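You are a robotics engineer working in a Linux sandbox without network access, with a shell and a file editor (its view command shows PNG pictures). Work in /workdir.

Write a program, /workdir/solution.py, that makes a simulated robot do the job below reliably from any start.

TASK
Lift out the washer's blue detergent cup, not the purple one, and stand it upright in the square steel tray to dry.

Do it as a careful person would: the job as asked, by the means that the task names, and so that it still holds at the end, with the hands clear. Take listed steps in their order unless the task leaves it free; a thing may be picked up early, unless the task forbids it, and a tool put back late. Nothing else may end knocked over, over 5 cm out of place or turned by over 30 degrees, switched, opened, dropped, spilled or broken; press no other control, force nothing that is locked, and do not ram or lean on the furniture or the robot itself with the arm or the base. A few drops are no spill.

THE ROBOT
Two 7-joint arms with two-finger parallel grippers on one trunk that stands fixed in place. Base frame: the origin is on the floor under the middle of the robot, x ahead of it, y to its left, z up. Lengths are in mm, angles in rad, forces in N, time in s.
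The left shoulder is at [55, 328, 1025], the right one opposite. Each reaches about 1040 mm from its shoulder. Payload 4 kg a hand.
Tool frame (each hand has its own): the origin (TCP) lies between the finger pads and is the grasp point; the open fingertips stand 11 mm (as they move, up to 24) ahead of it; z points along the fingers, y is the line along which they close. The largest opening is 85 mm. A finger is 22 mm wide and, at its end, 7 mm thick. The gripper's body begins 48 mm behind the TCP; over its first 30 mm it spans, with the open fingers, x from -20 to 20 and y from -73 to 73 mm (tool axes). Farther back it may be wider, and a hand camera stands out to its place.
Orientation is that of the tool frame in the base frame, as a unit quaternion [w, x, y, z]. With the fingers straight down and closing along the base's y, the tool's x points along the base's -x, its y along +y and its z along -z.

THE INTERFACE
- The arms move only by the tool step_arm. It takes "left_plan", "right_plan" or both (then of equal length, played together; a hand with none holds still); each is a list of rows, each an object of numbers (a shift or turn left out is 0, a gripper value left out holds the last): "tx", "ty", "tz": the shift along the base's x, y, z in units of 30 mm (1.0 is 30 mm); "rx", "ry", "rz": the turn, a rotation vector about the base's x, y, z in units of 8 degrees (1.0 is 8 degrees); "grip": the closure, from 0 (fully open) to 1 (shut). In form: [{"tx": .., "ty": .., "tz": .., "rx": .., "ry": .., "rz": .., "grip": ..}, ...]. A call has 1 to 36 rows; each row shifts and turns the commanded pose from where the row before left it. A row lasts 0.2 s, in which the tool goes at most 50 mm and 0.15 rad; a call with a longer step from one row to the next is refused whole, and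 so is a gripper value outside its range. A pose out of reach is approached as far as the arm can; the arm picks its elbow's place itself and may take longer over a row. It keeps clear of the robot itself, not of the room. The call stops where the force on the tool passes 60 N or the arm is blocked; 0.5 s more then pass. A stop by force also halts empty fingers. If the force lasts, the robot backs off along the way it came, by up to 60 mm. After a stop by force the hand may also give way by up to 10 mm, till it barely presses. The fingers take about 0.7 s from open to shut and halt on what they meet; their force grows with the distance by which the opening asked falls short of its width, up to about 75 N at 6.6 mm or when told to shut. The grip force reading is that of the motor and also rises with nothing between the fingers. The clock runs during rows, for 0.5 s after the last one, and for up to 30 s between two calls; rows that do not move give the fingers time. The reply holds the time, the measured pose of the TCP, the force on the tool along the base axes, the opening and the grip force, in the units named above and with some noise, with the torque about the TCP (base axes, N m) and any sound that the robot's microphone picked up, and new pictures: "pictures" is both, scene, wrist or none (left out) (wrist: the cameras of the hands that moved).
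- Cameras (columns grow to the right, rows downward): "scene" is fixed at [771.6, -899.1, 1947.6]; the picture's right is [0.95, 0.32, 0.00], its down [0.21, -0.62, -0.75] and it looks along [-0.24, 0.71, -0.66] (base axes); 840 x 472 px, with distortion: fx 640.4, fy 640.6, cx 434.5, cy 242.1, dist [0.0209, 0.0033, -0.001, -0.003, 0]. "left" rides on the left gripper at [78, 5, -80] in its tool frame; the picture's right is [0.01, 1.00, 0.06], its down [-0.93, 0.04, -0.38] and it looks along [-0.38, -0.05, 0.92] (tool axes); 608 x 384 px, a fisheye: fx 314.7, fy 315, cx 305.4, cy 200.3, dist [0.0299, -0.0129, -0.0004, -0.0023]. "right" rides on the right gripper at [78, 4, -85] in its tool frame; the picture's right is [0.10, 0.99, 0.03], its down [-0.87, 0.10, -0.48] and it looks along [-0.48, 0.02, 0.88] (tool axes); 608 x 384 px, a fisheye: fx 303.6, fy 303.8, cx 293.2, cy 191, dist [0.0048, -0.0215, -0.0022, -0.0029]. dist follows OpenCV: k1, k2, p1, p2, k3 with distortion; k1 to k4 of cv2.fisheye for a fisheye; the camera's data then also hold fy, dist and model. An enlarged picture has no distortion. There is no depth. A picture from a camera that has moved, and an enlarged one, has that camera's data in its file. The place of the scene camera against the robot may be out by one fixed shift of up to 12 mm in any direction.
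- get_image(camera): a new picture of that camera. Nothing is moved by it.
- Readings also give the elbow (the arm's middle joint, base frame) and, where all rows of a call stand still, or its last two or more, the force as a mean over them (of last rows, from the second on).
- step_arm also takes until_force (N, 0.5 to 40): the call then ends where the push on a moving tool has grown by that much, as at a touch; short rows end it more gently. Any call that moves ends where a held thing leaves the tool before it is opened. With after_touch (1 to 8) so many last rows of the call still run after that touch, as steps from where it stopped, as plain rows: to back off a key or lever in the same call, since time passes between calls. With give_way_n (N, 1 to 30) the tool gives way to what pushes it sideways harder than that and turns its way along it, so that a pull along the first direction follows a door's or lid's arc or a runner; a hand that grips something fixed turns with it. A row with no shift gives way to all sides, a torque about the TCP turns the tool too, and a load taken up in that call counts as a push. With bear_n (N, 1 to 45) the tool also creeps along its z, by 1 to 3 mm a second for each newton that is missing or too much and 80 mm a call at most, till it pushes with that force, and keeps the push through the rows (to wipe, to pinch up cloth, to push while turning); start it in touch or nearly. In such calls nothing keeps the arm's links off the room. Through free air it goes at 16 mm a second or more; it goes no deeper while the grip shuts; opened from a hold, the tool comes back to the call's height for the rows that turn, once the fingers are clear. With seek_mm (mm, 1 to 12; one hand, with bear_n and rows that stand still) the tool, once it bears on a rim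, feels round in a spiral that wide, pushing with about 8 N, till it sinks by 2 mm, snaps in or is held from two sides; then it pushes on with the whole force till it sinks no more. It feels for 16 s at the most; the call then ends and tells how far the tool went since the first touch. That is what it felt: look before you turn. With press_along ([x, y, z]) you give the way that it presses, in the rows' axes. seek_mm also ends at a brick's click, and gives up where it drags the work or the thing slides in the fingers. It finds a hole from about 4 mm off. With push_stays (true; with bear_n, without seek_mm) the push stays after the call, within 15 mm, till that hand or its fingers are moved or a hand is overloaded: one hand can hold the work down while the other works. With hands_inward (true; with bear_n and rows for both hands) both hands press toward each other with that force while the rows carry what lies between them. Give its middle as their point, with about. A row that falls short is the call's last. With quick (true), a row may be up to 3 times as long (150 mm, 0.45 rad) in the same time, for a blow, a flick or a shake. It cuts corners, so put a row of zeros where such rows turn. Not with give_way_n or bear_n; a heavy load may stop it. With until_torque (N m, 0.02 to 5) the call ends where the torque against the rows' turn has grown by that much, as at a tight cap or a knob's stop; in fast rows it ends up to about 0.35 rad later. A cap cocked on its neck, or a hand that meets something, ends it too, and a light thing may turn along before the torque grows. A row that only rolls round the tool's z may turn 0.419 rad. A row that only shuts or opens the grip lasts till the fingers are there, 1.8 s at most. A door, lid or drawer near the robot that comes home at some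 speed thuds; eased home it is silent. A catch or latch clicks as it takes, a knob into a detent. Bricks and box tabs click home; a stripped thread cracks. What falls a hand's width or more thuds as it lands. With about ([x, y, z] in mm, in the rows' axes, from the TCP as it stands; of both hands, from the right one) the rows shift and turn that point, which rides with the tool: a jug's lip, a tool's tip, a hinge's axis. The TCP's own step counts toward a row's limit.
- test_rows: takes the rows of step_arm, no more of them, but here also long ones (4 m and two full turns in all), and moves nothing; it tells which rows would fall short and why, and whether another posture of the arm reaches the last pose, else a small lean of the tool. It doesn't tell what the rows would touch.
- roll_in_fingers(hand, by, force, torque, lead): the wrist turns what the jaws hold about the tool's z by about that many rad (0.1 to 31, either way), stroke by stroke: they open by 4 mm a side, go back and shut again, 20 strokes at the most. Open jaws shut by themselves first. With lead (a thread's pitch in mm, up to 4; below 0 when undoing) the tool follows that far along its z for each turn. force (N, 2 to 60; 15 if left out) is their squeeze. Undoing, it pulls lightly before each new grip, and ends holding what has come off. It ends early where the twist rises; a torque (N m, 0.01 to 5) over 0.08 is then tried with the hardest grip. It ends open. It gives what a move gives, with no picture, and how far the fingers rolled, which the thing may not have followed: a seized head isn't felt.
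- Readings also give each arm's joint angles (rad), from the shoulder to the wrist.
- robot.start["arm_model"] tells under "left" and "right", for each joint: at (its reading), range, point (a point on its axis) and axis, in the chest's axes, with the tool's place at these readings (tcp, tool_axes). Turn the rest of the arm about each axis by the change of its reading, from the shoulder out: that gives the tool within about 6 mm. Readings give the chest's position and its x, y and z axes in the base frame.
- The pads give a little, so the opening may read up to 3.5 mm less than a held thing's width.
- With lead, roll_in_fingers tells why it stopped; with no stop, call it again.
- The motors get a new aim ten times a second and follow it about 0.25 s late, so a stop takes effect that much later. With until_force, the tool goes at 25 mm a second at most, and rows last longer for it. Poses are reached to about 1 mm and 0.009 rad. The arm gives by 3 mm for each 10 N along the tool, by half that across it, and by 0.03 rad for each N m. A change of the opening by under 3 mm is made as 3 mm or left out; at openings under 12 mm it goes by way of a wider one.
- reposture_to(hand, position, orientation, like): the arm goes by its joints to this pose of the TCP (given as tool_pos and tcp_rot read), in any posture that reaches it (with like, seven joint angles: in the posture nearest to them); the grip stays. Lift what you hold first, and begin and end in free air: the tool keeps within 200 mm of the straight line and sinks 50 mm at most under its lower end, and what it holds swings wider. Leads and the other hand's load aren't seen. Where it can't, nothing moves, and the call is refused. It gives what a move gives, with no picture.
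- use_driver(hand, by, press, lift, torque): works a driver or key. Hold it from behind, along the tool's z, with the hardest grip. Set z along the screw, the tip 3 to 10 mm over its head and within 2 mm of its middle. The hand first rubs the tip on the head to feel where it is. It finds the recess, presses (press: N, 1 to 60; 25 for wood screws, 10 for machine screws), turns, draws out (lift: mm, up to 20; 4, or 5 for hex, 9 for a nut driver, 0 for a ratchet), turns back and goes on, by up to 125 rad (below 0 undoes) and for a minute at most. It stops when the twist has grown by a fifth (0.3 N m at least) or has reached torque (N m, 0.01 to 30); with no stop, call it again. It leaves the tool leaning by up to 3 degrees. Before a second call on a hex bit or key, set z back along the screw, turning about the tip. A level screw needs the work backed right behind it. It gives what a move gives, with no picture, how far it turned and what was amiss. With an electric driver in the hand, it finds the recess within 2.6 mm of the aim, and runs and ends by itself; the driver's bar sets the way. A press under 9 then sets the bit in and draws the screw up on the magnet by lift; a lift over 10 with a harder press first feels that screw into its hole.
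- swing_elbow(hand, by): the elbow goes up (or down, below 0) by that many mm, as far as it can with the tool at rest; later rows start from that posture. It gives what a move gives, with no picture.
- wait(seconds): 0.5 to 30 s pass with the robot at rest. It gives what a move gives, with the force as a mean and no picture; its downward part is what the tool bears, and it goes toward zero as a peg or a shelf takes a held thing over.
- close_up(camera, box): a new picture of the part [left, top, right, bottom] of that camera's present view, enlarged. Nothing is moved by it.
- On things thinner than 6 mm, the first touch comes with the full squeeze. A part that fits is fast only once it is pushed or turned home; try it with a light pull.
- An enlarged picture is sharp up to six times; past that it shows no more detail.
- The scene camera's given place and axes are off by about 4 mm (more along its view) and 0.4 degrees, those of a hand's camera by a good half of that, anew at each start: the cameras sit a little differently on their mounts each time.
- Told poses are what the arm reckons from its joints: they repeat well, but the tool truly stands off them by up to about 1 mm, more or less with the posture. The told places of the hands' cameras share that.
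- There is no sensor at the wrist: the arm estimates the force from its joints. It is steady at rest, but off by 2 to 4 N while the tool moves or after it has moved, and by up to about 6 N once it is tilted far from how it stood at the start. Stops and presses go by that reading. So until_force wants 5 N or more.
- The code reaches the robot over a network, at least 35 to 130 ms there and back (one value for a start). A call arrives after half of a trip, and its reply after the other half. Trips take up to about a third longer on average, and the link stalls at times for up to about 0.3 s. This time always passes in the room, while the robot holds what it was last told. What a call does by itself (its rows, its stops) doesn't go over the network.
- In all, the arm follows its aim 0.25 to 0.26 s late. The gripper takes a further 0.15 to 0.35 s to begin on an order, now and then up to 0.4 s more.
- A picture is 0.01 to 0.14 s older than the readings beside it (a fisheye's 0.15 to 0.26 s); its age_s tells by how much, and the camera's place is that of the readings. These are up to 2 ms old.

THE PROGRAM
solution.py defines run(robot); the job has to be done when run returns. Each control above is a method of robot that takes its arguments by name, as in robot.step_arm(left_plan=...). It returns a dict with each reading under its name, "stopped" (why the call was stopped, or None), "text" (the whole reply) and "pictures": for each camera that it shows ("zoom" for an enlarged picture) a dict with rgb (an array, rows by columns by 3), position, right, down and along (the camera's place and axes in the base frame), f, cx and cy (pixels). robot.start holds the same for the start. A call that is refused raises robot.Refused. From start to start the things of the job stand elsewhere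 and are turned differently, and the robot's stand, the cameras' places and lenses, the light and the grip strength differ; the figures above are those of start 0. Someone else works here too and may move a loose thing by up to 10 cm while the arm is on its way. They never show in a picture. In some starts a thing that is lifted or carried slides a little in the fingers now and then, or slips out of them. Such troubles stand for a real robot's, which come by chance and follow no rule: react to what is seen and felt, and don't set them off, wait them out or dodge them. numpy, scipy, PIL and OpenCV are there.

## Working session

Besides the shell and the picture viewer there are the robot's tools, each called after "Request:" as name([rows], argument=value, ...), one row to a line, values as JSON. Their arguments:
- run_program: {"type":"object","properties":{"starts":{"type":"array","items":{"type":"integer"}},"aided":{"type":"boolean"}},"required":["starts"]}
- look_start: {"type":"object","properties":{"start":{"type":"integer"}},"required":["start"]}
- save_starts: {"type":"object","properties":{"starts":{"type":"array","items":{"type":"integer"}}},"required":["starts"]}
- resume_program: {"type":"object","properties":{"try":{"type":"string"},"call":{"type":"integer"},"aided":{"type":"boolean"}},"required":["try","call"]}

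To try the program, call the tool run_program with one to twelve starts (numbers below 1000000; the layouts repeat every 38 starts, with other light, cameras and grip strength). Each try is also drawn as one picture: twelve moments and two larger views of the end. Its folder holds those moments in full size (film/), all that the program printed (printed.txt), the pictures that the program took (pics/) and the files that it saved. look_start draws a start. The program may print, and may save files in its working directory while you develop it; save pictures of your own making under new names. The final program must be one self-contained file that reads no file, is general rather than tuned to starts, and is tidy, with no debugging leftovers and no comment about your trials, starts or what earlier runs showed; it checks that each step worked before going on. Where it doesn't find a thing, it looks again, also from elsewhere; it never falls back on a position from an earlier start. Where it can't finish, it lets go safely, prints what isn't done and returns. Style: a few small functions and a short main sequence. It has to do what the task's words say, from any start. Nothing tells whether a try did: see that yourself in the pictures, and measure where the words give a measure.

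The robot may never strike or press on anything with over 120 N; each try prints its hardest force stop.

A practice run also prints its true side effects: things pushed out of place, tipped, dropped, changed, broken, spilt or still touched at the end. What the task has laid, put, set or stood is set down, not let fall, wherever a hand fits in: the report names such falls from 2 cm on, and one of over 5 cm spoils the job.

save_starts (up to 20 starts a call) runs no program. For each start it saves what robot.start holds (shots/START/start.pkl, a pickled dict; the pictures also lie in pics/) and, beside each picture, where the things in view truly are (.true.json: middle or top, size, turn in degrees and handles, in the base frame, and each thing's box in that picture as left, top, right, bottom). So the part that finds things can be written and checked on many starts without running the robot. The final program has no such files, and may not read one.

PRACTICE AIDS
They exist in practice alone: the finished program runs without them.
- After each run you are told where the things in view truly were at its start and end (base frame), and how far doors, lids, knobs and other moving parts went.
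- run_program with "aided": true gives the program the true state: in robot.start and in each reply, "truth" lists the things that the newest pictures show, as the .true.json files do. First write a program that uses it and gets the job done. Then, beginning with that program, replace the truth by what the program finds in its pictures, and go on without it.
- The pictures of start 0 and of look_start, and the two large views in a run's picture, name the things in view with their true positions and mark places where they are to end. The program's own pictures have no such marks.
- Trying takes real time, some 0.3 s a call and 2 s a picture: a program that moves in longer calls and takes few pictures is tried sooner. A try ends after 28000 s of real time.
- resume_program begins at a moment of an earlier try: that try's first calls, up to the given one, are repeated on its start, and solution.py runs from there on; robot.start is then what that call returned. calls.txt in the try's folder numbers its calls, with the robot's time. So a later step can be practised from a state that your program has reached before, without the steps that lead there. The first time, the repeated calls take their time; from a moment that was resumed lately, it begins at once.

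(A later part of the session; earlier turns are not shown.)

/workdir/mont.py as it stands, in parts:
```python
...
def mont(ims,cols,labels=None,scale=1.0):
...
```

View /workdir/runs/012_start29/film.png

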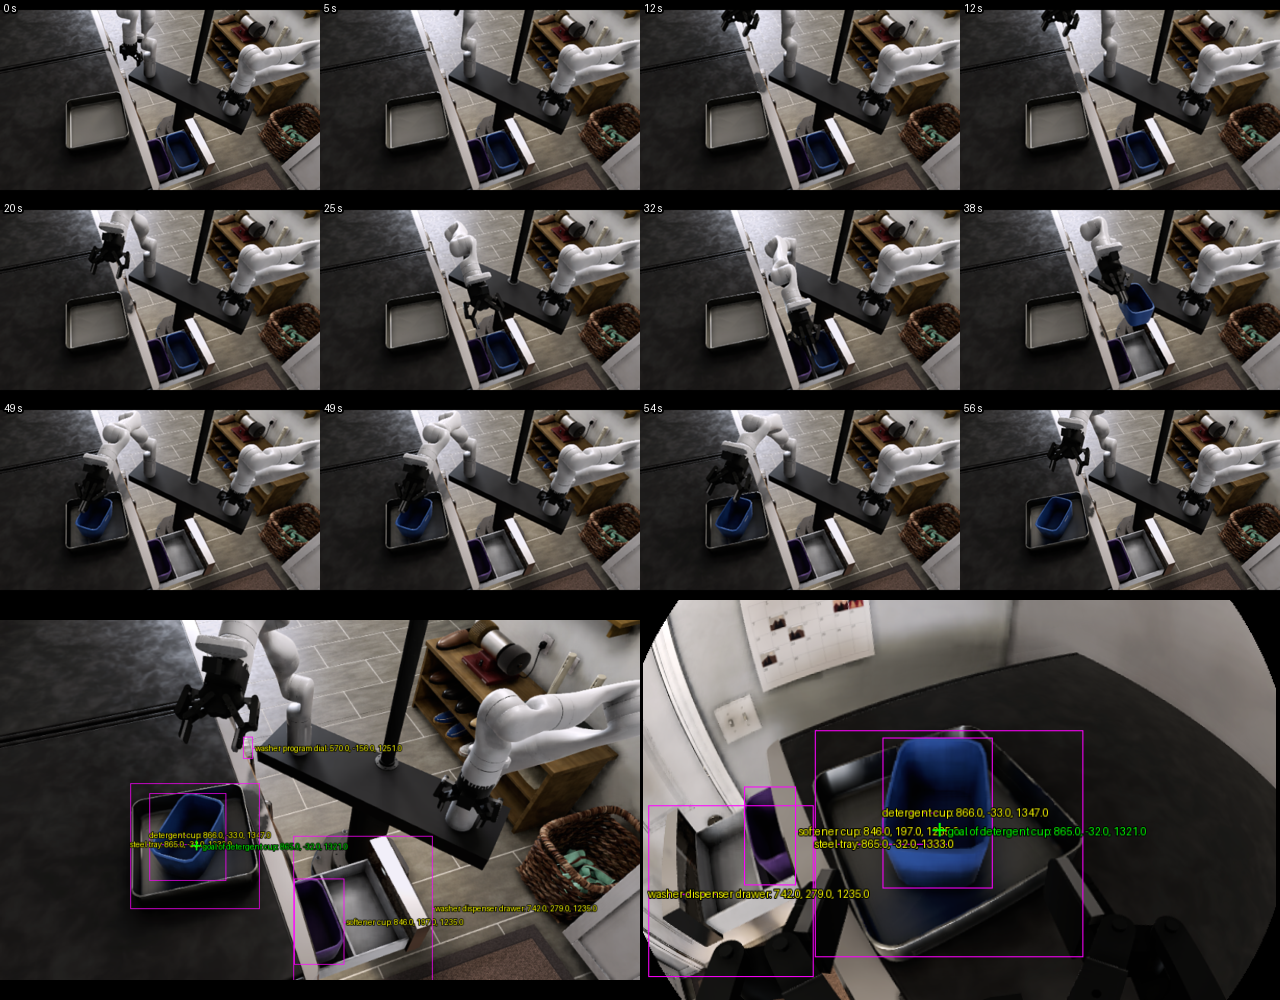

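```bash
cd /workdir && ls runs/012_start29/pics && cat mont.py vis.py reach.py && cat runs/012_start29/printed.txt && for s in 1 2 34 37; do echo == $s; grep -E "STOP|hold|pitch|squint|cup 2" runs/012_start$s/log.txt | cut -c1-170; done
```

```text
000_left.json
000_left.png
000_right.json
000_right.png
000_scene.json
000_scene.png
001_zoom.json
001_zoom.png
009_right.json
009_right.png
010_right.json
010_right.png
013_right.json
013_right.png
014_zoom.json
014_zoom.png
016_right.json
016_right.png
019_right.json
019_right.png
022_right.json
022_right.png
030_right.json
030_right.png
032_zoom.json
032_zoom.png
033_right.json
033_right.png
041_right.json
041_right.png
042_zoom.json
042_zoom.png
import cv2,numpy as np,sys
def mont(ims,cols,labels=None,scale=1.0):
    h=max(i.shape[0] for i in ims); w=max(i.shape[1] for i in ims)
    rows=(len(ims)+cols-1)//cols
    M=np.zeros((rows*h,cols*w,3),np.uint8)
    for k,i in enumerate(ims):
        i=i.copy()
        if labels: cv2.putText(i,str(labels[k]),(5,25),0,0.8,(0,255,0),2)
        M[k//cols*h:k//cols*h+i.shape[0],k%cols*w:k%cols*w+i.shape[1]]=i
    if scale!=1: M=cv2.resize(M,None,fx=scale,fy=scale,interpolation=cv2.INTER_AREA)
    return M
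if __name__=='__main__':
    for j in range(0,38,10):
        ss=list(range(j,min(38,j+10)))
        cv2.imwrite(f'v/m{j}.png',mont([cv2.imread(f'shots/{s}/pics/000_scene.png') for s in ss],3,ss,0.75))
import json,cv2,numpy as np
from mont import mont
UP=np.array([0,0,1.])
def flat(a): return np.array([np.cos(a),np.sin(a),0.])
def load(f):
    p=json.load(open(f+'.json')); p={k:(np.array(v) if isinstance(v,list) else v) for k,v in p.items()}
    p['rgb']=cv2.imread(f+'.png')[...,::-1].copy(); return p
def project(pic,P):
    d=np.asarray(P,float)-pic['position']
    x,y,z=d@pic['right'],d@pic['down'],d@pic['along']
    k=pic.get('dist',np.zeros(5))
    if pic.get('model')=='fisheye':
        r=np.hypot(x,y)+1e-9;t=np.arctan2(r,z)
        s=t*(1+k[0]*t**2+k[1]*t**4+k[2]*t**6+k[3]*t**8)/r
        x,y=x*s,y*s
    else:
        x,y=x/z,y/z;r=x*x+y*y;s=1+k[0]*r+k[1]*r*r+k[4]*r**3
        x,y=x*s+2*k[2]*x*y+k[3]*(r+2*x*x),y*s+k[2]*(r+2*y*y)+2*k[3]*x*y
    return np.stack([pic['cx']+pic['f']*x,pic['cy']+pic.get('fy',pic['f'])*y],-1)
def rect(pic,O,a,b,ra,rb,res=4,gam=.6,grid=10):
    A,B=np.meshgrid(np.arange(ra[0],ra[1],1/res),np.arange(rb[0],rb[1],1/res))
    uv=project(pic,O+A[...,None]*a+B[...,None]*b).astype(np.float32)
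    im=cv2.remap(pic['rgb'][...,::-1].copy(),uv,None,cv2.INTER_CUBIC)
    im=(255*(im/255.)**gam).astype(np.uint8)
    if grid:
      for i in range(ra[0],ra[1],grid):
        for j in range(rb[0],rb[1],grid):
            cv2.circle(im,(int((i-ra[0])*res),int((j-rb[0])*res)),2 if i==0 or j==0 else 1,(0,255,255),-1)
    return im
import json,numpy as np
def truth(s):
    t={}
    for c in ('scene','left','right'):
        for x in json.load(open(f'shots/{s}/pics/000_{c}.true.json'))['things']: t[x['name']]=x
    return t
def maxth(S,p,az,D=725):
    best=None
    for th in range(0,91):
        a=np.radians(th)
        d=az if az is not None else (p-S)[:2]/np.linalg.norm((p-S)[:2])
        w=p-309.5*np.r_[d*np.cos(a),-np.sin(a)]
        if np.linalg.norm(w-S)<D: best=th
    return best
if __name__=='__main__':
  for s in range(38):
    t=truth(s);c=t['detergent cup'];tr=t['steel tray']
    y=np.radians(c['yaw']);u=np.array([np.cos(y),np.sin(y)]);n=np.array([-u[1],u[0]])
    C=np.array(c['centre'][:2]);T=np.array(tr['centre'][:2]);zt=c['foot_top_z'][1];zp=tr['foot_top_z'][0]+70
    R=np.array([60,-330,1025.]);L=np.array([60,330,1025.])
    dr=t.get('washer dispenser drawer',{})
    print(s,'tray uv',np.round([(T-C)@u,(T-C)@n]),'dz',tr['foot_top_z'][0]-zt,'Rsh',np.round([(R[:2]-C)@u,(R[:2]-C)@n]),'Lsh',np.round([(L[:2]-C)@u,(L[:2]-C)@n]),
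      'R long',maxth(R,np.r_[C+40*n+10*u,zt],-u),'end',maxth(R,np.r_[C+65*u,zt],n),'place',maxth(R,np.r_[T,zp],None),
      '| L long',maxth(L,np.r_[C+40*n+10*u,zt],-u),maxth(L,np.r_[C+40*n-10*u,zt],u),'end',maxth(L,np.r_[C+65*u,zt],n),'place',maxth(L,np.r_[T,zp],None),dr.get('now'))
  print([truth(s).get('washer dispenser drawer') for s in (8,19,24)])
squint [0.4 0.2] [11.3 11.9]
pitch 16.0 155.0
hold [ 12.   40.  -14.4]
== 1
squint [5. 4.] [11.1 12.5]
     fit_rim  cup 2 [ 783.8  163.1 1279.4] yaw 45.5 tilt 0.0 score 0.61 err [ 0.8  0.1 -1.6] yaw 0.5 truetilt 0
pitch 24.0 155.0
19 step t 34.1 [ 803.5  126.2 1283.2] h45 p24 q [ 0.3  0.9 -0.7  0.5  0.3  0.7  0.3] F [-0.7 -1.1  2.9] gap 13.9 STOP stopped in row 16 (right hand): the force on the too
hold [12.  40.  -6.2]
     fit_rim  cup 2 [ 856.3 -188.2 1458.4] yaw 7.6 tilt 6.4 score 0.55 err [ 2.9 -0.  -1.3] yaw 0.6 truetilt 7
28 step t 52.0 [ 845.2 -229.5 1398.5] h5 p23 q [ 0.   0.6 -0.4  0.5  0.5  0.9 -0.2] F [-1.8 -0.2  0.9] gap 4.3 STOP stopped in row 32 (right hand): the force on the tool 
     fit_rim  cup 2 [ 855.2 -189.1 1392. ] yaw 5.3 tilt 0.0 score 0.71 err [ 2.2  0.9 -1. ] yaw 0.3 truetilt 0
== 2
squint [-1.   1.6] [13.1 12.9]
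     fit_rim  cup 2 [ 753.2  186.8 1278.1] yaw 52.0 tilt 0.0 score 0.67 err [-3.8 -2.2  5.1] yaw 0.0 truetilt 0
pitch 24.0 189.0
19 step t 33.6 [ 776.2  152.5 1276.4] h52 p24 q [ 0.5  0.8  0.3  0.6 -0.8  0.8  0.7] F [0.1 1.5 0.8] gap 13.2 STOP stopped in row 20 (right hand): the force on the tool c
hold [12.  40.  -0.4]
     fit_rim  cup 2 [ 768.2 -369.2 1449. ] yaw -0.4 tilt 3.5 score 0.53 err [-2.3  0.9  3.1] yaw -0.4 truetilt 2
28 step t 52.9 [ 754.4 -410.3 1393.2] h-3 p24 q [ 0.2  0.3  0.6  1.  -0.5  0.8  0.4] F [-0.2  1.1  1. ] gap 4.9 STOP stopped in row 29 (right hand): the force on the tool
     fit_rim  cup 2 [ 766.9 -371.1 1388.2] yaw 0.5 tilt 0.0 score 0.70 err [-3.1  1.9  3.2] yaw 0.5 truetilt 0
== 34
squint [2.4 5.4] [12.  12.7]
     fit_rim  cup 2 [ 649.4 -448.9 1284.5] yaw 1.1 tilt 0.0 score 0.64 err [-0.6  1.1  0.5] yaw 1.1 truetilt 0
pitch 30.0 200.0
19 step t 40.3 [ 638.7 -488.3 1283. ] h1 p30 q [-0.3  0.1  0.2  1.5 -0.8  0.7  0.9] F [5.5 0.4 1.3] gap 13.3 STOP stopped in row 19 (right hand): the force on the tool ch
hold [12.  40.  -0.6]
     fit_rim  cup 2 [ 607.4 -710.  1461.1] yaw -32.7 tilt 2.7 score 0.59 err [1.1 0.2 1.1] yaw 0.3 truetilt 2
28 step t 57.5 [ 574.  -737.2 1398.9] h-35 p30 q [-0.4  0.2  0.5  1.  -0.3  0.9  0.2] F [ 5.4 -0.1  1.5] gap 4.5 STOP stopped in row 30 (right hand): the force on the too
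     fit_rim  cup 2 [ 606.1 -712.6 1396.5] yaw 146.6 tilt 0.0 score 0.72 err [1.1 0.4 0.5] yaw 0.6 truetilt 0
== 37
squint [-0.8  1.6] [13.6 14.6]
     fit_rim  cup 2 [ 757.2  242.3 1286.9] yaw 51.7 tilt 0.0 score 0.68 err [-1.8 -2.7  2.9] yaw 0.7 truetilt 0
pitch 18.0 112.0
19 step t 33.4 [ 779.9  208.2 1288.5] h52 p18 q [ 0.4  0.9 -0.8  0.4  0.3  0.7  0.3] F [-0.4 -0.7  1.1] gap 13.6 STOP stopped in row 20 (right hand): the force on the too
hold [12.  40.  -2.9]
     fit_rim  cup 2 [ 896.6 -129.8 1462.7] yaw 9.5 tilt 10.4 score 0.56 err [-1.4  0.7  1.3] yaw -1.5 truetilt 10
28 step t 50.6 [ 889.5 -174.2 1407.9] h8 p15 q [ 0.1  0.7 -0.4  0.4  0.5  0.7 -0.2] F [-1.7 -4.2  0.6] gap 3.5 STOP stopped in row 29 (right hand): the force on the tool 
     fit_rim  cup 2 [ 899.5 -132.4 1397. ] yaw 8.2 tilt 0.0 score 0.76 err [-2.5  0.6  1. ] yaw 0.2 truetilt 0
```

Request:
run_program(starts=[38,42,44,48,87,50,57,60,62,66,70,73], aided=true)

```text
start 38: the program ran to its end; ended at 63 s after 34 calls; force stops 0; side effects: none; picture: runs/013_start38/film.png
truly, at the start (base frame, mm): detergent cup middle [746.0, 45.0, 1244.0], turned -139.0 degrees; steel tray middle [611.0, -484.0, 1342.0], turned -116.0 degrees; washer program dial middle [471.0, -322.0, 1260.0], turned to 0.0 degrees (shut 0.0, open 280.0); dryer water drawer middle [332.0, -532.0, 1245.0], slid to 0.0 (shut 0.0, open 215.0); washer start button middle [578.0, -236.0, 1231.0], slid to -0.0 (shut 0.0, open 2.0); washer signal button middle [621.0, -198.0, 1231.0], slid to -0.0 (shut 0.0, open 2.0); washer spin speed button middle [653.0, -169.0, 1231.0], slid to -0.0 (shut 0.0, open 2.0); washer temperature button middle [685.0, -141.0, 1231.0], slid to -0.0 (shut 0.0,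 open 2.0); washer door middle [645.0, -184.0, 895.0], turned to 0.0 degrees (shut 0.0, open 105.0); washer power button middle [721.0, -111.0, 1231.0], slid to -0.0 (shut 0.0, open 2.0)
truly, at the end (base frame, mm): detergent cup middle [610.0, -482.0, 1356.0], turned 165.0 degrees; steel tray middle [611.0, -484.0, 1342.0], turned -116.0 degrees; washer program dial middle [471.0, -322.0, 1260.0], turned to 0.0 degrees (shut 0.0, open 280.0); dryer water drawer middle [332.0, -532.0, 1245.0], slid to 0.0 (shut 0.0, open 215.0)
truly, parts that move: washer program dial turns from 0 (shut) to 280 (open) degrees: 0 at the start, 0 to 0 on the way, 0 at the end; dryer water drawer slides from 0 (shut) to 215 (open) mm: 0 at the start, 0 to 0 on the way, 0 at the end; washer start button slides from 0 (shut) to 2 (open) mm: -0 at the start, -0 to -0 on the way, -0 at the end; washer signal button slides from 0 (shut) to 2 (open) mm: -0 at the start, -0 to -0 on the way, -0 at the end; washer spin speed button slides from 0 (shut) to 2 (open) mm: -0 at the start, -0 to -0 on the way, -0 at the end; washer temperature button slides from 0 (shut) to 2 (open) mm: -0 at the start, -0 to -0 on the way, -0 at the end; washer door turns from 0 (shut) to 105 (open) degrees: 0 at the start, 0 to 0 on the way, 0 at the end; washer power button slides from 0 (shut) to 2 (open) mm: -0 at the start, -0 to -0 on the way, -0 at the end
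squint [2.8 0.2] [12.7 11.3]
pitch 30.0 236.0
hold [12.  40.  -7.4]

start 42: the program ran to its end; ended at 37 s after 22 calls; force stops 0; side effects: none; picture: runs/013_start42/film.png
truly, at the start (base frame, mm): detergent cup middle [744.0, 126.0, 1240.0], turned -137.0 degrees; steel tray middle [907.0, -323.0, 1337.0], turned -27.0 degrees; washer program dial middle [501.0, -274.0, 1256.0], turned to 0.0 degrees (shut 0.0, open 280.0); dryer water drawer middle [370.0, -489.0, 1240.0], slid to 0.0 (shut 0.0, open 215.0); washer start button middle [604.0, -184.0, 1227.0], slid to -0.0 (shut 0.0, open 2.0); washer signal button middle [645.0, -144.0, 1227.0], slid to -0.0 (shut 0.0, open 2.0); washer spin speed button middle [676.0, -114.0, 1227.0], slid to -0.0 (shut 0.0, open 2.0); washer temperature button middle [708.0, -85.0, 1227.0], slid to -0.0 (shut 0.0, open 2.0); washer door middle [669.0, -129.0, 891.0], turned to 0.0 degrees (shut 0.0, open 105.0); washer dispenser drawer middle [722.0, 144.0, 1240.0], slid to 215.0 (shut 0.0, open 215.0); washer power button middle [742.0, -53.0, 1227.0], slid to -0.0 (shut 0.0, open 2.0)
truly, at the end (base frame, mm): detergent cup middle [749.0, 118.0, 1240.0], turned -135.0 degrees; steel tray middle [907.0, -323.0, 1337.0], turned -27.0 degrees; washer dispenser drawer middle [722.0, 144.0, 1240.0], slid to 214.9 (shut 0.0, open 215.0); softener cup middle [812.0, 48.0, 1240.0], turned -136.0 degrees; washer power button middle [742.0, -53.0, 1227.0], slid to -0.0 (shut 0.0, open 2.0); washer temperature button middle [708.0, -85.0, 1227.0], slid to -0.0 (shut 0.0, open 2.0); washer spin speed button middle [676.0, -114.0, 1227.0], slid to -0.0 (shut 0.0, open 2.0); washer signal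 button middle [645.0, -144.0, 1227.0], slid to -0.0 (shut 0.0, open 2.0); washer start button middle [604.0, -184.0, 1227.0], slid to -0.0 (shut 0.0, open 2.0)
truly, parts that move: washer program dial turns from 0 (shut) to 280 (open) degrees: 0 at the start, 0 to 0 on the way, 0 at the end; dryer water drawer slides from 0 (shut) to 215 (open) mm: 0 at the start, 0 to 0 on the way, 0 at the end; washer start button slides from 0 (shut) to 2 (open) mm: -0 at the start, -0 to -0 on the way, -0 at the end; washer signal button slides from 0 (shut) to 2 (open) mm: -0 at the start, -0 to -0 on the way, -0 at the end; washer spin speed button slides from 0 (shut) to 2 (open) mm: -0 at the start, -0 to -0 on the way, -0 at the end; washer temperature button slides from 0 (shut) to 2 (open) mm: -0 at the start, -0 to -0 on the way, -0 at the end; washer door turns from 0 (shut) to 105 (open) degrees: 0 at the start, 0 to 0 on the way, 0 at the end; washer dispenser drawer slides from 0 (shut) to 215 (open) mm: 215 at the start, 214.9 to 215 on the way, 214.9 at the end
squint [2.  5.4] [12.5 11.8]
pitch 24.0 106.0
hold [12.  40.  -1.6]
CRASH eback (most recent call last):
<run_path>.Setback: stopped in row 5 (right hand): the held thing left the tool; the commanded pose is now the measured one

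start 44: the program ran to its end; ended at 63 s after 34 calls; force stops 0; side effects: none; picture: runs/013_start44/film.png
truly, at the start (base frame, mm): detergent cup middle [713.0, 121.0, 1238.0], turned -135.0 degrees; steel tray middle [870.0, -396.0, 1335.0], turned -54.0 degrees; washer door middle [631.0, -118.0, 889.0], turned to 0.0 degrees (shut 0.0, open 105.0); washer dispenser drawer middle [692.0, 142.0, 1238.0], slid to 195.1 (shut 0.0, open 215.0)
truly, at the end (base frame, mm): detergent cup middle [853.0, -396.0, 1350.0], turned 164.0 degrees; steel tray middle [870.0, -396.0, 1335.0], turned -54.0 degrees; washer dispenser drawer middle [692.0, 142.0, 1238.0], slid to 195.1 (shut 0.0, open 215.0)
truly, parts that move: washer door turns from 0 (shut) to 105 (open) degrees: 0 at the start, 0 to 0 on the way, 0 at the end; washer dispenser drawer slides from 0 (shut) to 215 (open) mm: 195.1 at the start, 195.1 to 195.1 on the way, 195.1 at the end; washer power button slides from 0 (shut) to 2 (open) mm: -0 at the start, -0 to -0 on the way, -0 at the end; washer temperature button slides from 0 (shut) to 2 (open) mm: -0 at the start, -0 to -0 on the way, -0 at the end
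squint [3.4 0. ] [11.8 11.9]
pitch 30.0 114.0
hold [12.  40.  -7.5]

start 48: the program ran to its end; ended at 60 s after 34 calls; force stops 0; side effects: none; picture: runs/013_start48/film.png
truly, at the start (base frame, mm): detergent cup middle [813.0, 186.0, 1238.0], turned -136.0 degrees; steel tray middle [876.0, -356.0, 1335.0], turned -23.0 degrees; dryer water drawer middle [446.0, -411.0, 1238.0], slid to 0.0 (shut 0.0, open 215.0); dryer door middle [241.0, -523.0, 889.0], turned to 0.0 degrees (shut 0.0, open 105.0)
truly, at the end (base frame, mm): detergent cup middle [877.0, -357.0, 1350.0], turned 178.0 degrees; steel tray middle [876.0, -356.0, 1335.0], turned -23.0 degrees
truly, parts that move: dryer water drawer slides from 0 (shut) to 215 (open) mm: 0 at the start, 0 to 0 on the way, 0 at the end; dryer door turns from 0 (shut) to 105 (open) degrees: 0 at the start, 0 to 0 on the way, 0 at the end; washer power button slides from 0 (shut) to 2 (open) mm: -0 at the start, -0 to -0 on the way, -0 at the end; washer program dial turns from 0 (shut) to 280 (open) degrees: 0 at the start, 0 to 0 on the way, 0 at the end; washer dispenser drawer slides from 0 (shut) to 215 (open) mm: 209.3 at the start, 209.3 to 209.3 on the way, 209.3 at the end; washer temperature button slides from 0 (shut) to 2 (open) mm: -0 at the start, -0 to -0 on the way, -0 at the end; washer door turns from 0 (shut) to 105 (open) degrees: 0 at the start, 0 to 0 on the way, 0 at the end
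squint [0.8 3.6] [13.5 14.6]
pitch 18.0 117.0
hold [12.  40.  -5.4]

start 87: the program ran to its end; ended at 65 s after 40 calls; force stops 0; side effects: odds tin was pushed out of place; picture: runs/013_start87/film.png
truly, at the start (base frame, mm): detergent cup middle [665.0, -398.0, 1240.0], turned -177.0 degrees; steel tray middle [613.0, -649.0, 1338.0], turned -57.0 degrees; washer power button middle [549.0, -511.0, 1227.0], slid to -0.0 (shut 0.0, open 2.0); washer program dial middle [222.0, -521.0, 1256.0], turned to 0.0 degrees (shut 0.0, open 280.0); washer door middle [444.0, -521.0, 891.0], turned to 0.0 degrees (shut 0.0, open 105.0); washer dispenser drawer middle [664.0, -368.0, 1240.0], slid to 195.7 (shut 0.0, open 215.0); softener cup middle [670.0, -500.0, 1240.0], turned -177.0 degrees
truly, at the end (base frame, mm): detergent cup middle [573.0, -887.0, 1348.0], turned 133.0 degrees; steel tray middle [454.0, -967.0, 1338.0], turned -46.0 degrees; washer program dial middle [222.0, -521.0, 1256.0], turned to 0.0 degrees (shut 0.0, open 280.0)
truly, parts that move: washer power button slides from 0 (shut) to 2 (open) mm: -0 at the start, -0 to -0 on the way, -0 at the end; washer program dial turns from 0 (shut) to 280 (open) degrees: 0 at the start, 0 to 0 on the way, 0 at the end; washer door turns from 0 (shut) to 105 (open) degrees: 0 at the start, 0 to 0 on the way, 0 at the end; washer dispenser drawer slides from 0 (shut) to 215 (open) mm: 195.7 at the start, 195.7 to 195.7 on the way, 195.7 at the end; washer temperature button slides from 0 (shut) to 2 (open) mm: -0 at the start, -0 to -0 on the way, -0 at the end; washer spin speed button slides from 0 (shut) to 2 (open) mm: -0 at the start, -0 to -0 on the way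, -0 at the end; washer signal button slides from 0 (shut) to 2 (open) mm: -0 at the start, -0 to -0 on the way, -0 at the end
squint [-1.4 -3. ] [12.1 12.2]
pitch 30.0 181.0
hold [12.  40.  -3.9]

start 50: the program ran to its end; ended at 59 s after 34 calls; force stops 0; side effects: none; picture: runs/013_start50/film.png
truly, at the start (base frame, mm): detergent cup middle [753.0, 214.0, 1232.0], turned -129.0 degrees; steel tray middle [872.0, -33.0, 1330.0], turned 134.0 degrees; washer program dial middle [543.0, -212.0, 1248.0], turned to 0.0 degrees (shut 0.0, open 280.0); dryer water drawer middle [440.0, -442.0, 1233.0], slid to 0.0 (shut 0.0, open 215.0); washer dispenser drawer middle [721.0, 222.0, 1233.0], slid to 200.9 (shut 0.0, open 215.0); dryer door middle [251.0, -580.0, 883.0], turned to 0.0 degrees (shut 0.0, open 105.0)
truly, at the end (base frame, mm): detergent cup middle [863.0, -45.0, 1344.0], turned -170.0 degrees; steel tray middle [872.0, -33.0, 1330.0], turned 134.0 degrees; washer program dial middle [543.0, -212.0, 1248.0], turned to 0.0 degrees (shut 0.0, open 280.0); softener cup middle [832.0, 150.0, 1232.0], turned -129.0 degrees; washer dispenser drawer middle [721.0, 222.0, 1233.0], slid to 200.9 (shut 0.0, open 215.0)
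truly, parts that move: washer program dial turns from 0 (shut) to 280 (open) degrees: 0 at the start, 0 to 0 on the way, 0 at the end; dryer water drawer slides from 0 (shut) to 215 (open) mm: 0 at the start, 0 to 0 on the way, 0 at the end; washer dispenser drawer slides from 0 (shut) to 215 (open) mm: 200.9 at the start, 200.9 to 200.9 on the way, 200.9 at the end; dryer door turns from 0 (shut) to 105 (open) degrees: 0 at the start, 0 to 0 on the way, 0 at the end; washer power button slides from 0 (shut) to 2 (open) mm: -0 at the start, -0 to -0 on the way, -0 at the end
squint [0.6 4.6] [12.2 12.8]
pitch 22.0 177.0
hold [12.  40.  -2.2]

start 57: the simulator could not run this start; take another

start 60: the program ran to its end; ended at 38 s after 22 calls; force stops 0; side effects: none; picture: runs/013_start60/film.png
truly, at the start (base frame, mm): detergent cup middle [475.0, 286.0, 1249.0], turned -89.0 degrees; steel tray middle [779.0, -117.0, 1346.0], turned 11.0 degrees; washer dispenser drawer middle [445.0, 285.0, 1249.0], slid to 206.6 (shut 0.0, open 215.0); softener cup middle [577.0, 288.0, 1249.0], turned -89.0 degrees; dryer door middle [614.0, -629.0, 900.0], turned to 0.0 degrees (shut 0.0, open 105.0)
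truly, at the end (base frame, mm): detergent cup middle [473.0, 282.0, 1249.0], turned -87.0 degrees; steel tray middle [779.0, -117.0, 1346.0], turned 11.0 degrees; washer dispenser drawer middle [445.0, 285.0, 1249.0], slid to 206.6 (shut 0.0, open 215.0); softener cup middle [578.0, 288.0, 1249.0], turned -88.0 degrees
truly, parts that move: washer dispenser drawer slides from 0 (shut) to 215 (open) mm: 206.6 at the start, 206.6 to 206.6 on the way, 206.6 at the end; dryer door turns from 0 (shut) to 105 (open) degrees: 0 at the start, 0 to 0 on the way, 0 at the end; washer program dial turns from 0 (shut) to 280 (open) degrees: 0 at the start, 0 to 0 on the way, 0 at the end; washer start button slides from 0 (shut) to 2 (open) mm: -0 at the start, -0 to -0 on the way, -0 at the end; washer signal button slides from 0 (shut) to 2 (open) mm: -0 at the start, -0 to -0 on the way, -0 at the end; washer spin speed button slides from 0 (shut) to 2 (open) mm: -0 at the start, -0 to -0 on the way, -0 at the end; washer power button slides from 0 (shut) to 2 (open) mm: -0 at the start, -0 to -0 on the way, -0 at the end; dryer water drawer slides from 0 (shut) to 215 (open) mm: 0 at the start, 0 to 0 on the way, 0 at the end
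squint [1.2 0.6] [11.8 12.9]
pitch 30.0 259.0
hold [12. 40. -3.]
CRASH eback (most recent call last):
<run_path>.Setback: stopped in row 5 (right hand): the held thing left the tool; the commanded pose is now the measured one

start 62: the simulator could not run this start; take another

start 66: the program ran to its end; ended at 59 s after 34 calls; force stops 0; side effects: none; picture: runs/013_start66/film.png
truly, at the start (base frame, mm): detergent cup middle [432.0, 704.0, 1234.0], turned -85.0 degrees; steel tray middle [855.0, 533.0, 1331.0], turned 30.0 degrees; dryer temperature button middle [596.0, -165.0, 1221.0], slid to -0.0 (shut 0.0, open 2.0); washer door middle [572.0, 468.0, 885.0], turned to 0.0 degrees (shut 0.0, open 105.0); dryer door middle [598.0, -222.0, 885.0], turned to 0.0 degrees (shut 0.0, open 105.0); washer dispenser drawer middle [405.0, 688.0, 1234.0], slid to 209.6 (shut 0.0, open 215.0); softener cup middle [537.0, 694.0, 1234.0], turned -87.0 degrees; dryer water drawer middle [648.0, 6.0, 1234.0], slid to 0.0 (shut 0.0, open 215.0)
truly, at the end (base frame, mm): detergent cup middle [847.0, 529.0, 1346.0], turned -170.0 degrees; steel tray middle [855.0, 533.0, 1331.0], turned 30.0 degrees; dryer temperature button middle [596.0, -165.0, 1221.0], slid to -0.0 (shut 0.0, open 2.0); softener cup middle [536.0, 694.0, 1234.0], turned -88.0 degrees; dryer door middle [598.0, -222.0, 885.0], turned to 0.0 degrees (shut 0.0, open 105.0); washer dispenser drawer middle [405.0, 688.0, 1234.0], slid to 209.6 (shut 0.0, open 215.0)
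truly, parts that move: dryer temperature button slides from 0 (shut) to 2 (open) mm: -0 at the start, -0 to -0 on the way, -0 at the end; washer door turns from 0 (shut) to 105 (open) degrees: 0 at the start, 0 to 0 on the way, 0 at the end; dryer door turns from 0 (shut) to 105 (open) degrees: 0 at the start, 0 to 0 on the way, 0 at the end; washer dispenser drawer slides from 0 (shut) to 215 (open) mm: 209.6 at the start, 209.6 to 209.6 on the way, 209.6 at the end; dryer water drawer slides from 0 (shut) to 215 (open) mm: 0 at the start, 0 to 0 on the way, 0 at the end; washer temperature button slides from 0 (shut) to 2 (open) mm: -0 at the start, -0 to -0 on the way, -0 at the end; washer power button slides from 0 (shut) to 2 (open) mm: -0 at the start, -0 to -0 on the way, -0 at the end; washer program dial turns from 0 (shut) to 280 (open) degrees: 0 at the start, 0 to 0 on the way, 0 at the end
squint [1.8 0.2] [11.9 13.4]
pitch 28.0 196.0
hold [12.  40.  -3.4]

start 70: the program ran to its end; ended at 58 s after 34 calls; force stops 0; side effects: none; picture: runs/013_start70/film.png
truly, at the start (base frame, mm): detergent cup middle [721.0, 163.0, 1245.0], turned -131.0 degrees; steel tray middle [901.0, -130.0, 1343.0], turned 22.0 degrees; washer program dial middle [515.0, -240.0, 1261.0], turned to 0.0 degrees (shut 0.0, open 280.0); washer dispenser drawer middle [704.0, 189.0, 1246.0], slid to 202.2 (shut 0.0, open 215.0); washer spin speed button middle [674.0, -64.0, 1232.0], slid to -0.0 (shut 0.0, open 2.0); washer door middle [668.0, -79.0, 896.0], turned to 0.0 degrees (shut 0.0, open 105.0); dryer door middle [213.0, -599.0, 896.0], turned to 0.0 degrees (shut 0.0, open 105.0)
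truly, at the end (base frame, mm): detergent cup middle [886.0, -137.0, 1357.0], turned -172.0 degrees; steel tray middle [901.0, -130.0, 1343.0], turned 22.0 degrees; washer spin speed button middle [674.0, -64.0, 1232.0], slid to -0.0 (shut 0.0, open 2.0); softener cup middle [797.0, 97.0, 1245.0], turned -131.0 degrees; washer dispenser drawer middle [704.0, 189.0, 1246.0], slid to 202.2 (shut 0.0, open 215.0)
truly, parts that move: washer program dial turns from 0 (shut) to 280 (open) degrees: 0 at the start, 0 to 0 on the way, 0 at the end; washer dispenser drawer slides from 0 (shut) to 215 (open) mm: 202.2 at the start, 202.2 to 202.2 on the way, 202.2 at the end; washer spin speed button slides from 0 (shut) to 2 (open) mm: -0 at the start, -0 to -0 on the way, -0 at the end; washer door turns from 0 (shut) to 105 (open) degrees: 0 at the start, 0 to 0 on the way, 0 at the end; dryer door turns from 0 (shut) to 105 (open) degrees: 0 at the start, 0 to 0 on the way, 0 at the end; washer power button slides from 0 (shut) to 2 (open) mm: -0 at the start, -0 to -0 on the way, -0 at the end; washer temperature button slides from 0 (shut) to 2 (open) mm: -0 at the start, -0 to -0 on the way, -0 at the end
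squint [1.8 3. ] [12.9 12.7]
pitch 20.0 127.0
hold [12.  40.  -6.9]

start 73: the program ran to its end; ended at 62 s after 34 calls; force stops 0; side effects: none; picture: runs/013_start73/film.png
truly, at the start (base frame, mm): detergent cup middle [643.0, -484.0, 1244.0], turned 178.0 degrees; steel tray middle [545.0, -828.0, 1342.0], turned 139.0 degrees; washer start button middle [342.0, -591.0, 1231.0], slid to -0.0 (shut 0.0, open 2.0); washer program dial middle [206.0, -580.0, 1260.0], turned to 0.0 degrees (shut 0.0, open 280.0); washer dispenser drawer middle [659.0, -455.0, 1245.0], slid to 205.8 (shut 0.0, open 215.0); washer door middle [427.0, -599.0, 895.0], turned to 0.0 degrees (shut 0.0, open 105.0); softener cup middle [640.0, -586.0, 1244.0], turned 178.0 degrees
truly, at the end (base frame, mm): detergent cup middle [547.0, -829.0, 1356.0], turned 137.0 degrees; steel tray middle [545.0, -828.0, 1342.0], turned 139.0 degrees; washer signal button middle [399.0, -592.0, 1231.0], slid to -0.0 (shut 0.0, open 2.0); washer start button middle [342.0, -591.0, 1231.0], slid to -0.0 (shut 0.0, open 2.0); softener cup middle [640.0, -586.0, 1244.0], turned 178.0 degrees; washer program dial middle [206.0, -580.0, 1260.0], turned to 0.0 degrees (shut 0.0, open 280.0); washer dispenser drawer middle [659.0, -455.0, 1245.0], slid to 205.8 (shut 0.0, open 215.0)
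truly, parts that move: washer start button slides from 0 (shut) to 2 (open) mm: -0 at the start, -0 to -0 on the way, -0 at the end; washer program dial turns from 0 (shut) to 280 (open) degrees: 0 at the start, 0 to 0 on the way, 0 at the end; washer dispenser drawer slides from 0 (shut) to 215 (open) mm: 205.8 at the start, 205.8 to 205.8 on the way, 205.8 at the end; washer door turns from 0 (shut) to 105 (open) degrees: 0 at the start, 0 to 0 on the way, 0 at the end; washer signal button slides from 0 (shut) to 2 (open) mm: -0 at the start, -0 to -0 on the way, -0 at the end; washer power button slides from 0 (shut) to 2 (open) mm: -0 at the start, -0 to -0 on the way, -0 at the end; washer temperature button slides from 0 (shut) to 2 (open) mm: -0 at the start, -0 to -0 on the way, -0 at the end
squint [1.8 2.8] [12.2 12.3]
pitch 30.0 182.0
hold [12. 40. -2.]
```

```bash
cd /workdir && cut -c1-200 runs/013_start87/log.txt; for s in 42 60; do echo == $s; tail -n 12 runs/013_start$s/log.txt | cut -c1-260; done
```

```text
1 close_up cup [ 665. -398. 1240.] y-177 t0 tray [ 613. -649. 1338.] y-57 t0
2 step t 5.1 [ 369.5 -335.6 1442. ] h0 p46 q [ 1.9  0.4  2.9  1.  -0.7  1.9 -2.6] F [ 0.5 -0.5  0.2] gap 85.1 
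3 step t 9.5 [ 370.5 -336.3 1441.4] h0 p46 q [ 2.5  0.3  3.   1.  -0.4  1.7 -0.2] F [-0.6 -0.2 -0.4] gap 85.1 
4 step t 12.7 [ 427.1 -759.9 1488. ] h-49 p20 q [ 1.5  0.   2.5  1.1 -0.2  0.8  0.1] F [-0.5  0.4  0.2] gap 85.1 
5 swin t 13.6 [ 427.4 -759.6 1487.1] h-49 p20 q [ 1.5  0.   2.5  1.1 -0.2  0.8  0.1] F [-1.2 -0.4 -0.3] gap 85.1 
6 repo t 20.8 [ 426.9 -759.9 1487.4] h-49 p20 q [-0.6 -0.   0.3  1.1  0.   0.8  0. ] F [-1.6  0.4 -0.3] gap 85.1 
7 get_image cup [ 665. -398. 1240.] y-177 t0 tray [ 613. -649. 1338.] y-57 t0
squint [-1.4 -3. ] [12.1 12.2]
8 get_image cup [ 665. -398. 1240.] y-177 t0 tray [ 613. -649. 1338.] y-57 t0
     fit_rim tray 1 [ 639.2 -648.9 1342.7] yaw 33.4 tilt 0.0 score 0.24 err [ 26.2   0.1 -17.8] yaw 0.4 truetilt 0
     fit_rim tray 1 [ 629.4 -642.5 1358.6] yaw 32.4 tilt 0.0 score 0.21 err [16.4  6.5 -1.9] yaw -0.6 truetilt 0
     fit_rim tray 1 [ 627.8 -641.9 1360.5] yaw 32.5 tilt 0.0 score 0.21 err [14.8  7.1 -0. ] yaw -0.5 truetilt 0
9 step t 24.5 [ 516.1 -581.  1422.3] h-29 p24 q [-0.4 -0.1  0.1  1.4  0.   0.8 -0. ] F [ 0.4  0.2 -0.8] gap 85.1 
10 get_image cup [ 665. -398. 1240.] y-177 t0 tray [ 613. -649. 1338.] y-57 t0
     fit_rim tray 2 [ 657.  -651.4 1325.2] yaw 33.1 tilt 0.0 score 0.29 err [ 44.   -2.4 -35.3] yaw 0.1 truetilt 0
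11 close_up cup [ 665. -398. 1240.] y-177 t0 tray [ 613. -649. 1338.] y-57 t0
     fit_rim tray 1 [ 673.5 -622.4 1324.1] yaw 33.1 tilt 0.0 score 0.29 err [ 60.5  26.6 -36.4] yaw 0.1 truetilt 0
12 step t 26.9 [ 549.9 -412.5 1415.6] h4 p24 q [-0.1 -0.2  0.3  1.4 -0.5  0.9  0.6] F [0.3 0.9 1.7] gap 85.1 
13 get_image cup [ 665. -398. 1240.] y-177 t0 tray [ 613. -649. 1338.] y-57 t0
     fit_rim  cup 1 [ 667.6 -397.7 1272.8] yaw 3.3 tilt 0.0 score 0.69 err [ 2.6  0.3 -0.2] yaw 0.3 truetilt 0
     fit_rim  cup 1 [ 667.6 -397.7 1272.8] yaw 3.3 tilt 0.0 score 0.69 err [ 2.6  0.3 -0.2] yaw 0.3 truetilt 0
     fit_rim  cup 1 [ 638.4 -373.4 1283.6] yaw 90.1 tilt 0.0 score 0.25 err [-26.6  24.6  10.6] yaw 87.1 truetilt 0
14 step t 28.8 [ 584.8 -424.1 1332.6] h4 p24 q [-0.1 -0.1  0.3  1.6 -0.7  0.7  0.8] F [-0.4  1.   1.7] gap 85.1 
15 get_image cup [ 665. -398. 1240.] y-177 t0 tray [ 613. -649. 1338.] y-57 t0
     fit_rim  cup 2 [ 667.2 -397.9 1273.2] yaw 3.3 tilt 0.0 score 0.71 err [2.2 0.1 0.2] yaw 0.3 truetilt 0
pitch 30.0 181.0
16 step t 31.3 [ 584.2 -424.4 1332.4] h4 p24 q [-0.1 -0.1  0.3  1.6 -0.7  0.7  0.8] F [-0.4  0.6  2. ] gap 14.1 
17 step t 32.7 [ 658.2 -437.7 1303.3] h3 p30 q [-0.1  0.1  0.3  1.4 -0.6  0.7  0.7] F [0.5 0.9 1.2] gap 14.1 
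18 get_image cup [ 665. -398. 1240.] y-177 t0 tray [ 613. -649. 1338.] y-57 t0
19 step t 37.3 [ 657.8 -437.6 1273.7] h3 p30 q [-0.1  0.1  0.3  1.5 -0.7  0.6  0.8] F [0.8 0.  0.6] gap 14.1 STOP stopped in row 19 (right hand): the force on the tool changed by as much as was asked;
20 step t 38.1 [ 658.1 -437.7 1274.4] h4 p30 q [-0.1  0.1  0.3  1.5 -0.7  0.6  0.8] F [ 0.3 -0.2  0.9] gap 14.1 
21 step t 39.8 [ 657.7 -437.2 1277.1] h4 p30 q [-0.1  0.1  0.3  1.5 -0.7  0.7  0.8] F [1.3 0.4 4.1] gap 3.4 
hold [12.  40.  -3.9]
22 step t 41.4 [ 657.8 -440.1 1330.4] h3 p30 q [-0.1  0.1  0.3  1.4 -0.6  0.8  0.7] F [ 1.4 -0.5  0.9] gap 3.4 
23 step t 43.0 [ 658.  -439.9 1418.8] h4 p30 q [-0.1  0.2  0.4  1.  -0.5  1.1  0.5] F [ 2.9 -0.3  0.9] gap 3.4 
24 get_image cup [ 664. -401. 1381.] y-175 t3 tray [ 613. -649. 1338.] y-57 t0
25 step t 46.4 [ 627.7 -680.8 1420.6] h-28 p29 q [-0.3  0.3  0.5  0.8 -0.4  1.   0.3] F [-1.1 -1.6 -1. ] gap 3.4 
26 close_up cup [ 654. -651. 1383.] y153 t3 tray [ 576. -811. 1338.] y-59 t0
27 get_image cup [ 654. -650. 1383.] y153 t3 tray [ 576. -811. 1338.] y-59 t0
     fit_rim  cup 2 [ 656.8 -649.5 1416.2] yaw -27.7 tilt 5.2 score 0.30 err [ 1.3 -2.1  0.3] yaw -0.7 truetilt 3
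     fit_rim tray 2 [ 639.4 -795.9 1300.2] yaw 31.7 tilt 0.0 score 0.19 err [ 63.4  15.1 -60.3] yaw 0.7 truetilt 0
28 step t 50.1 [ 605.7 -818.7 1420.3] h-39 p30 q [-0.6  0.5  0.6  0.4 -0.5  1.2  0.2] F [-0.3 -0.1 -0.8] gap 3.4 
29 close_up cup [ 637. -794. 1383.] y142 t3 tray [ 523. -887. 1338.] y-43 t0
30 get_image cup [ 637. -794. 1383.] y142 t3 tray [ 523. -887. 1338.] y-43 t0
     fit_rim  cup 2 [ 642.9 -795.6 1413.1] yaw -38.2 tilt 2.3 score 0.25 err [ 4.7 -1.3 -2.9] yaw -0.2 truetilt 3
     fit_rim tray 2 [ 576.6 -887.9 1305.3] yaw 46.9 tilt 0.0 score 0.25 err [ 53.6  -0.9 -55.2] yaw -0.1 truetilt 0
31 step t 52.8 [ 539.7 -906.4 1419.9] h-47 p29 q [-0.8  0.6  0.6  0.3 -0.6  1.2  0.2] F [-0.8  0.5 -1.3] gap 3.4 
32 close_up cup [ 574. -887. 1383.] y134 t3 tray [ 454. -967. 1338.] y-46 t0
33 get_image cup [ 574. -887. 1383.] y134 t3 tray [ 454. -967. 1338.] y-46 t0
     fit_rim  cup 2 [ 578.1 -889.5 1415.7] yaw -44.9 tilt 2.5 score 0.25 err [ 2.7 -2.  -0.3] yaw 1.1 truetilt 3
     fit_rim tray 2 [  483.6 -1001.6  1297.3] yaw 44.3 tilt 0.0 score 0.28 err [ 29.6 -34.6 -63.2] yaw 0.3 truetilt 0
34 step t 57.0 [ 539.2 -905.1 1387.9] h-47 p29 q [-0.7  0.5  0.6  0.6 -0.6  1.   0.3] F [1.5 1.5 0.8] gap 3.4 STOP stopped in row 14 (right hand): the force on the tool changed by as much as was asked
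35 step t 59.3 [ 539.  -906.4 1386.8] h-47 p29 q [-0.7  0.5  0.6  0.6 -0.6  1.   0.3] F [-0.1  1.  -0.5] gap 20.1 
36 step t 60.9 [ 532.5 -899.7 1431.5] h-47 p28 q [-0.8  0.6  0.6  0.3 -0.6  1.2  0.2] F [-1.3 -0.4 -0.5] gap 20.1 
37 step t 62.8 [ 532.5 -899.5 1431.7] h-47 p28 q [-0.8  0.6  0.6  0.3 -0.6  1.2  0.2] F [-1.3 -0.8 -0.6] gap 85.1 
38 step t 64.5 [ 407.9 -882.5 1397.5] h-58 p24 q [-0.5  0.2  0.7  1.2 -0.3  0.7  0.2] F [-0.2 -0.1 -0.9] gap 85.1 
39 get_image cup [ 573. -887. 1348.] y133 t0 tray [ 454. -967. 1338.] y-46 t0
40 close_up cup [ 573. -887. 1348.] y133 t0 tray [ 454. -967. 1338.] y-46 t0
     fit_rim tray 2 [ 524.5 -986.9 1298.5] yaw 44.2 tilt 0.0 score 0.20 err [ 70.5 -19.9 -62. ] yaw 0.2 truetilt 0
     fit_rim  cup 2 [ 547.2 -940.2 1338. ] yaw 132.7 tilt 0.0 score 0.16 err [-25.8 -53.2 -43. ] yaw -0.3 truetilt 0
== 42
    try: _run(_R(robot))
         ~~~~^^^^^^^^^^^
  File "solution.py", line 309, in run
    arm.move(arm.pos + 55 * UP + 2 * inward, axes, 12)
    ~~~~~~~~^^^^^^^^^^^^^^^^^^^^^^^^^^^^^^^^^^^^^^^^^^
  File "solution.py", line 192, in move
    self.check_at(pos)
    ~~~~~~~~~~~~~^^^^^
  File "solution.py", line 188, in check_at
    raise Setback(self.reply["stopped"] or "the hand fell short of its aim")
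<run_path>.Setback: stopped in row 5 (right hand): the held thing left the tool; the commanded pose is now the measured one

== 60
    try: _run(_R(robot))
         ~~~~^^^^^^^^^^^
  File "solution.py", line 309, in run
    arm.move(arm.pos + 55 * UP + 2 * inward, axes, 12)
    ~~~~~~~~^^^^^^^^^^^^^^^^^^^^^^^^^^^^^^^^^^^^^^^^^^
  File "solution.py", line 192, in move
    self.check_at(pos)
    ~~~~~~~~~~~~~^^^^^
  File "solution.py", line 188, in check_at
    raise Setback(self.reply["stopped"] or "the hand fell short of its aim")
<run_path>.Setback: stopped in row 5 (right hand): the held thing left the tool; the commanded pose is now the measured one
```

View /workdir/runs/013_start87/film.png

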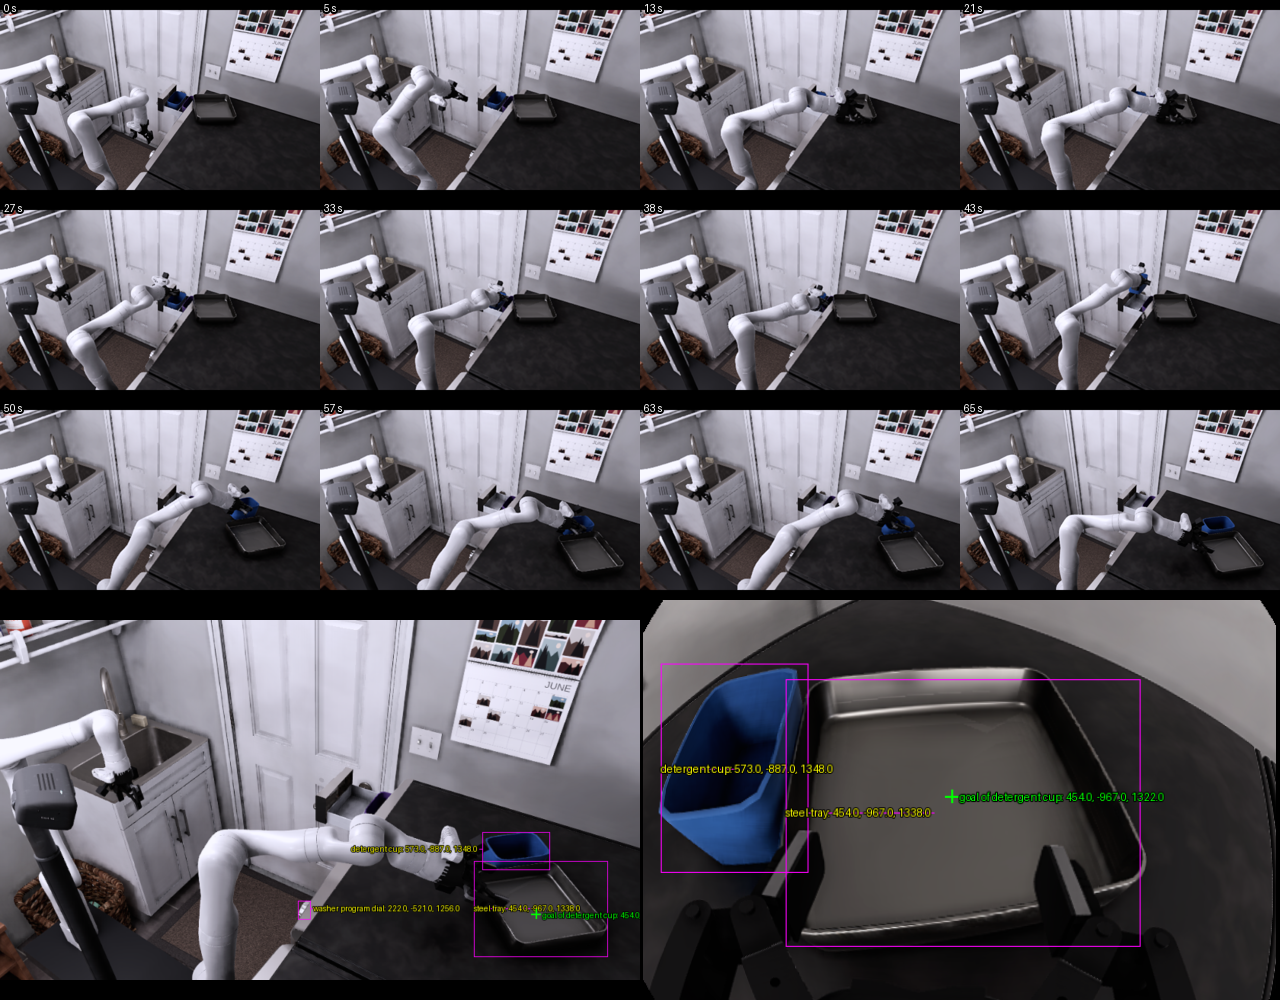

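```bash
cd /workdir && ls runs/013_start87/pics/*.png | xargs -n1 basename | tr '\n' ' '; python3 -c "
import cv2,glob,numpy as np
from mont import mont
fs=sorted(glob.glob('runs/013_start87/pics/*.png'))
fs=[f for f in fs if not f.split('/')[-1].startswith('000')]
ims=[cv2.resize(cv2.imread(f),(608,384)) if 'zoom' in f else cv2.imread(f) for f in fs[2:5]+fs[8:9]]
ims=[(255*(i/255.)**.7).astype(np.uint8) for i in ims]
cv2.imwrite('v/a.png',mont(ims,2,[f[-14:] for f in fs[2:5]+fs[8:9]]))
"
```

```text
000_left.png 000_right.png 000_scene.png 001_zoom.png 010_right.png 011_right.png 013_right.png 014_zoom.png 017_right.png 019_right.png 023_right.png 030_right.png 033_zoom.png 034_right.png 037_zoom.png 038_right.png 040_zoom.png 041_right.png 049_right.png 050_zoom.png 
```

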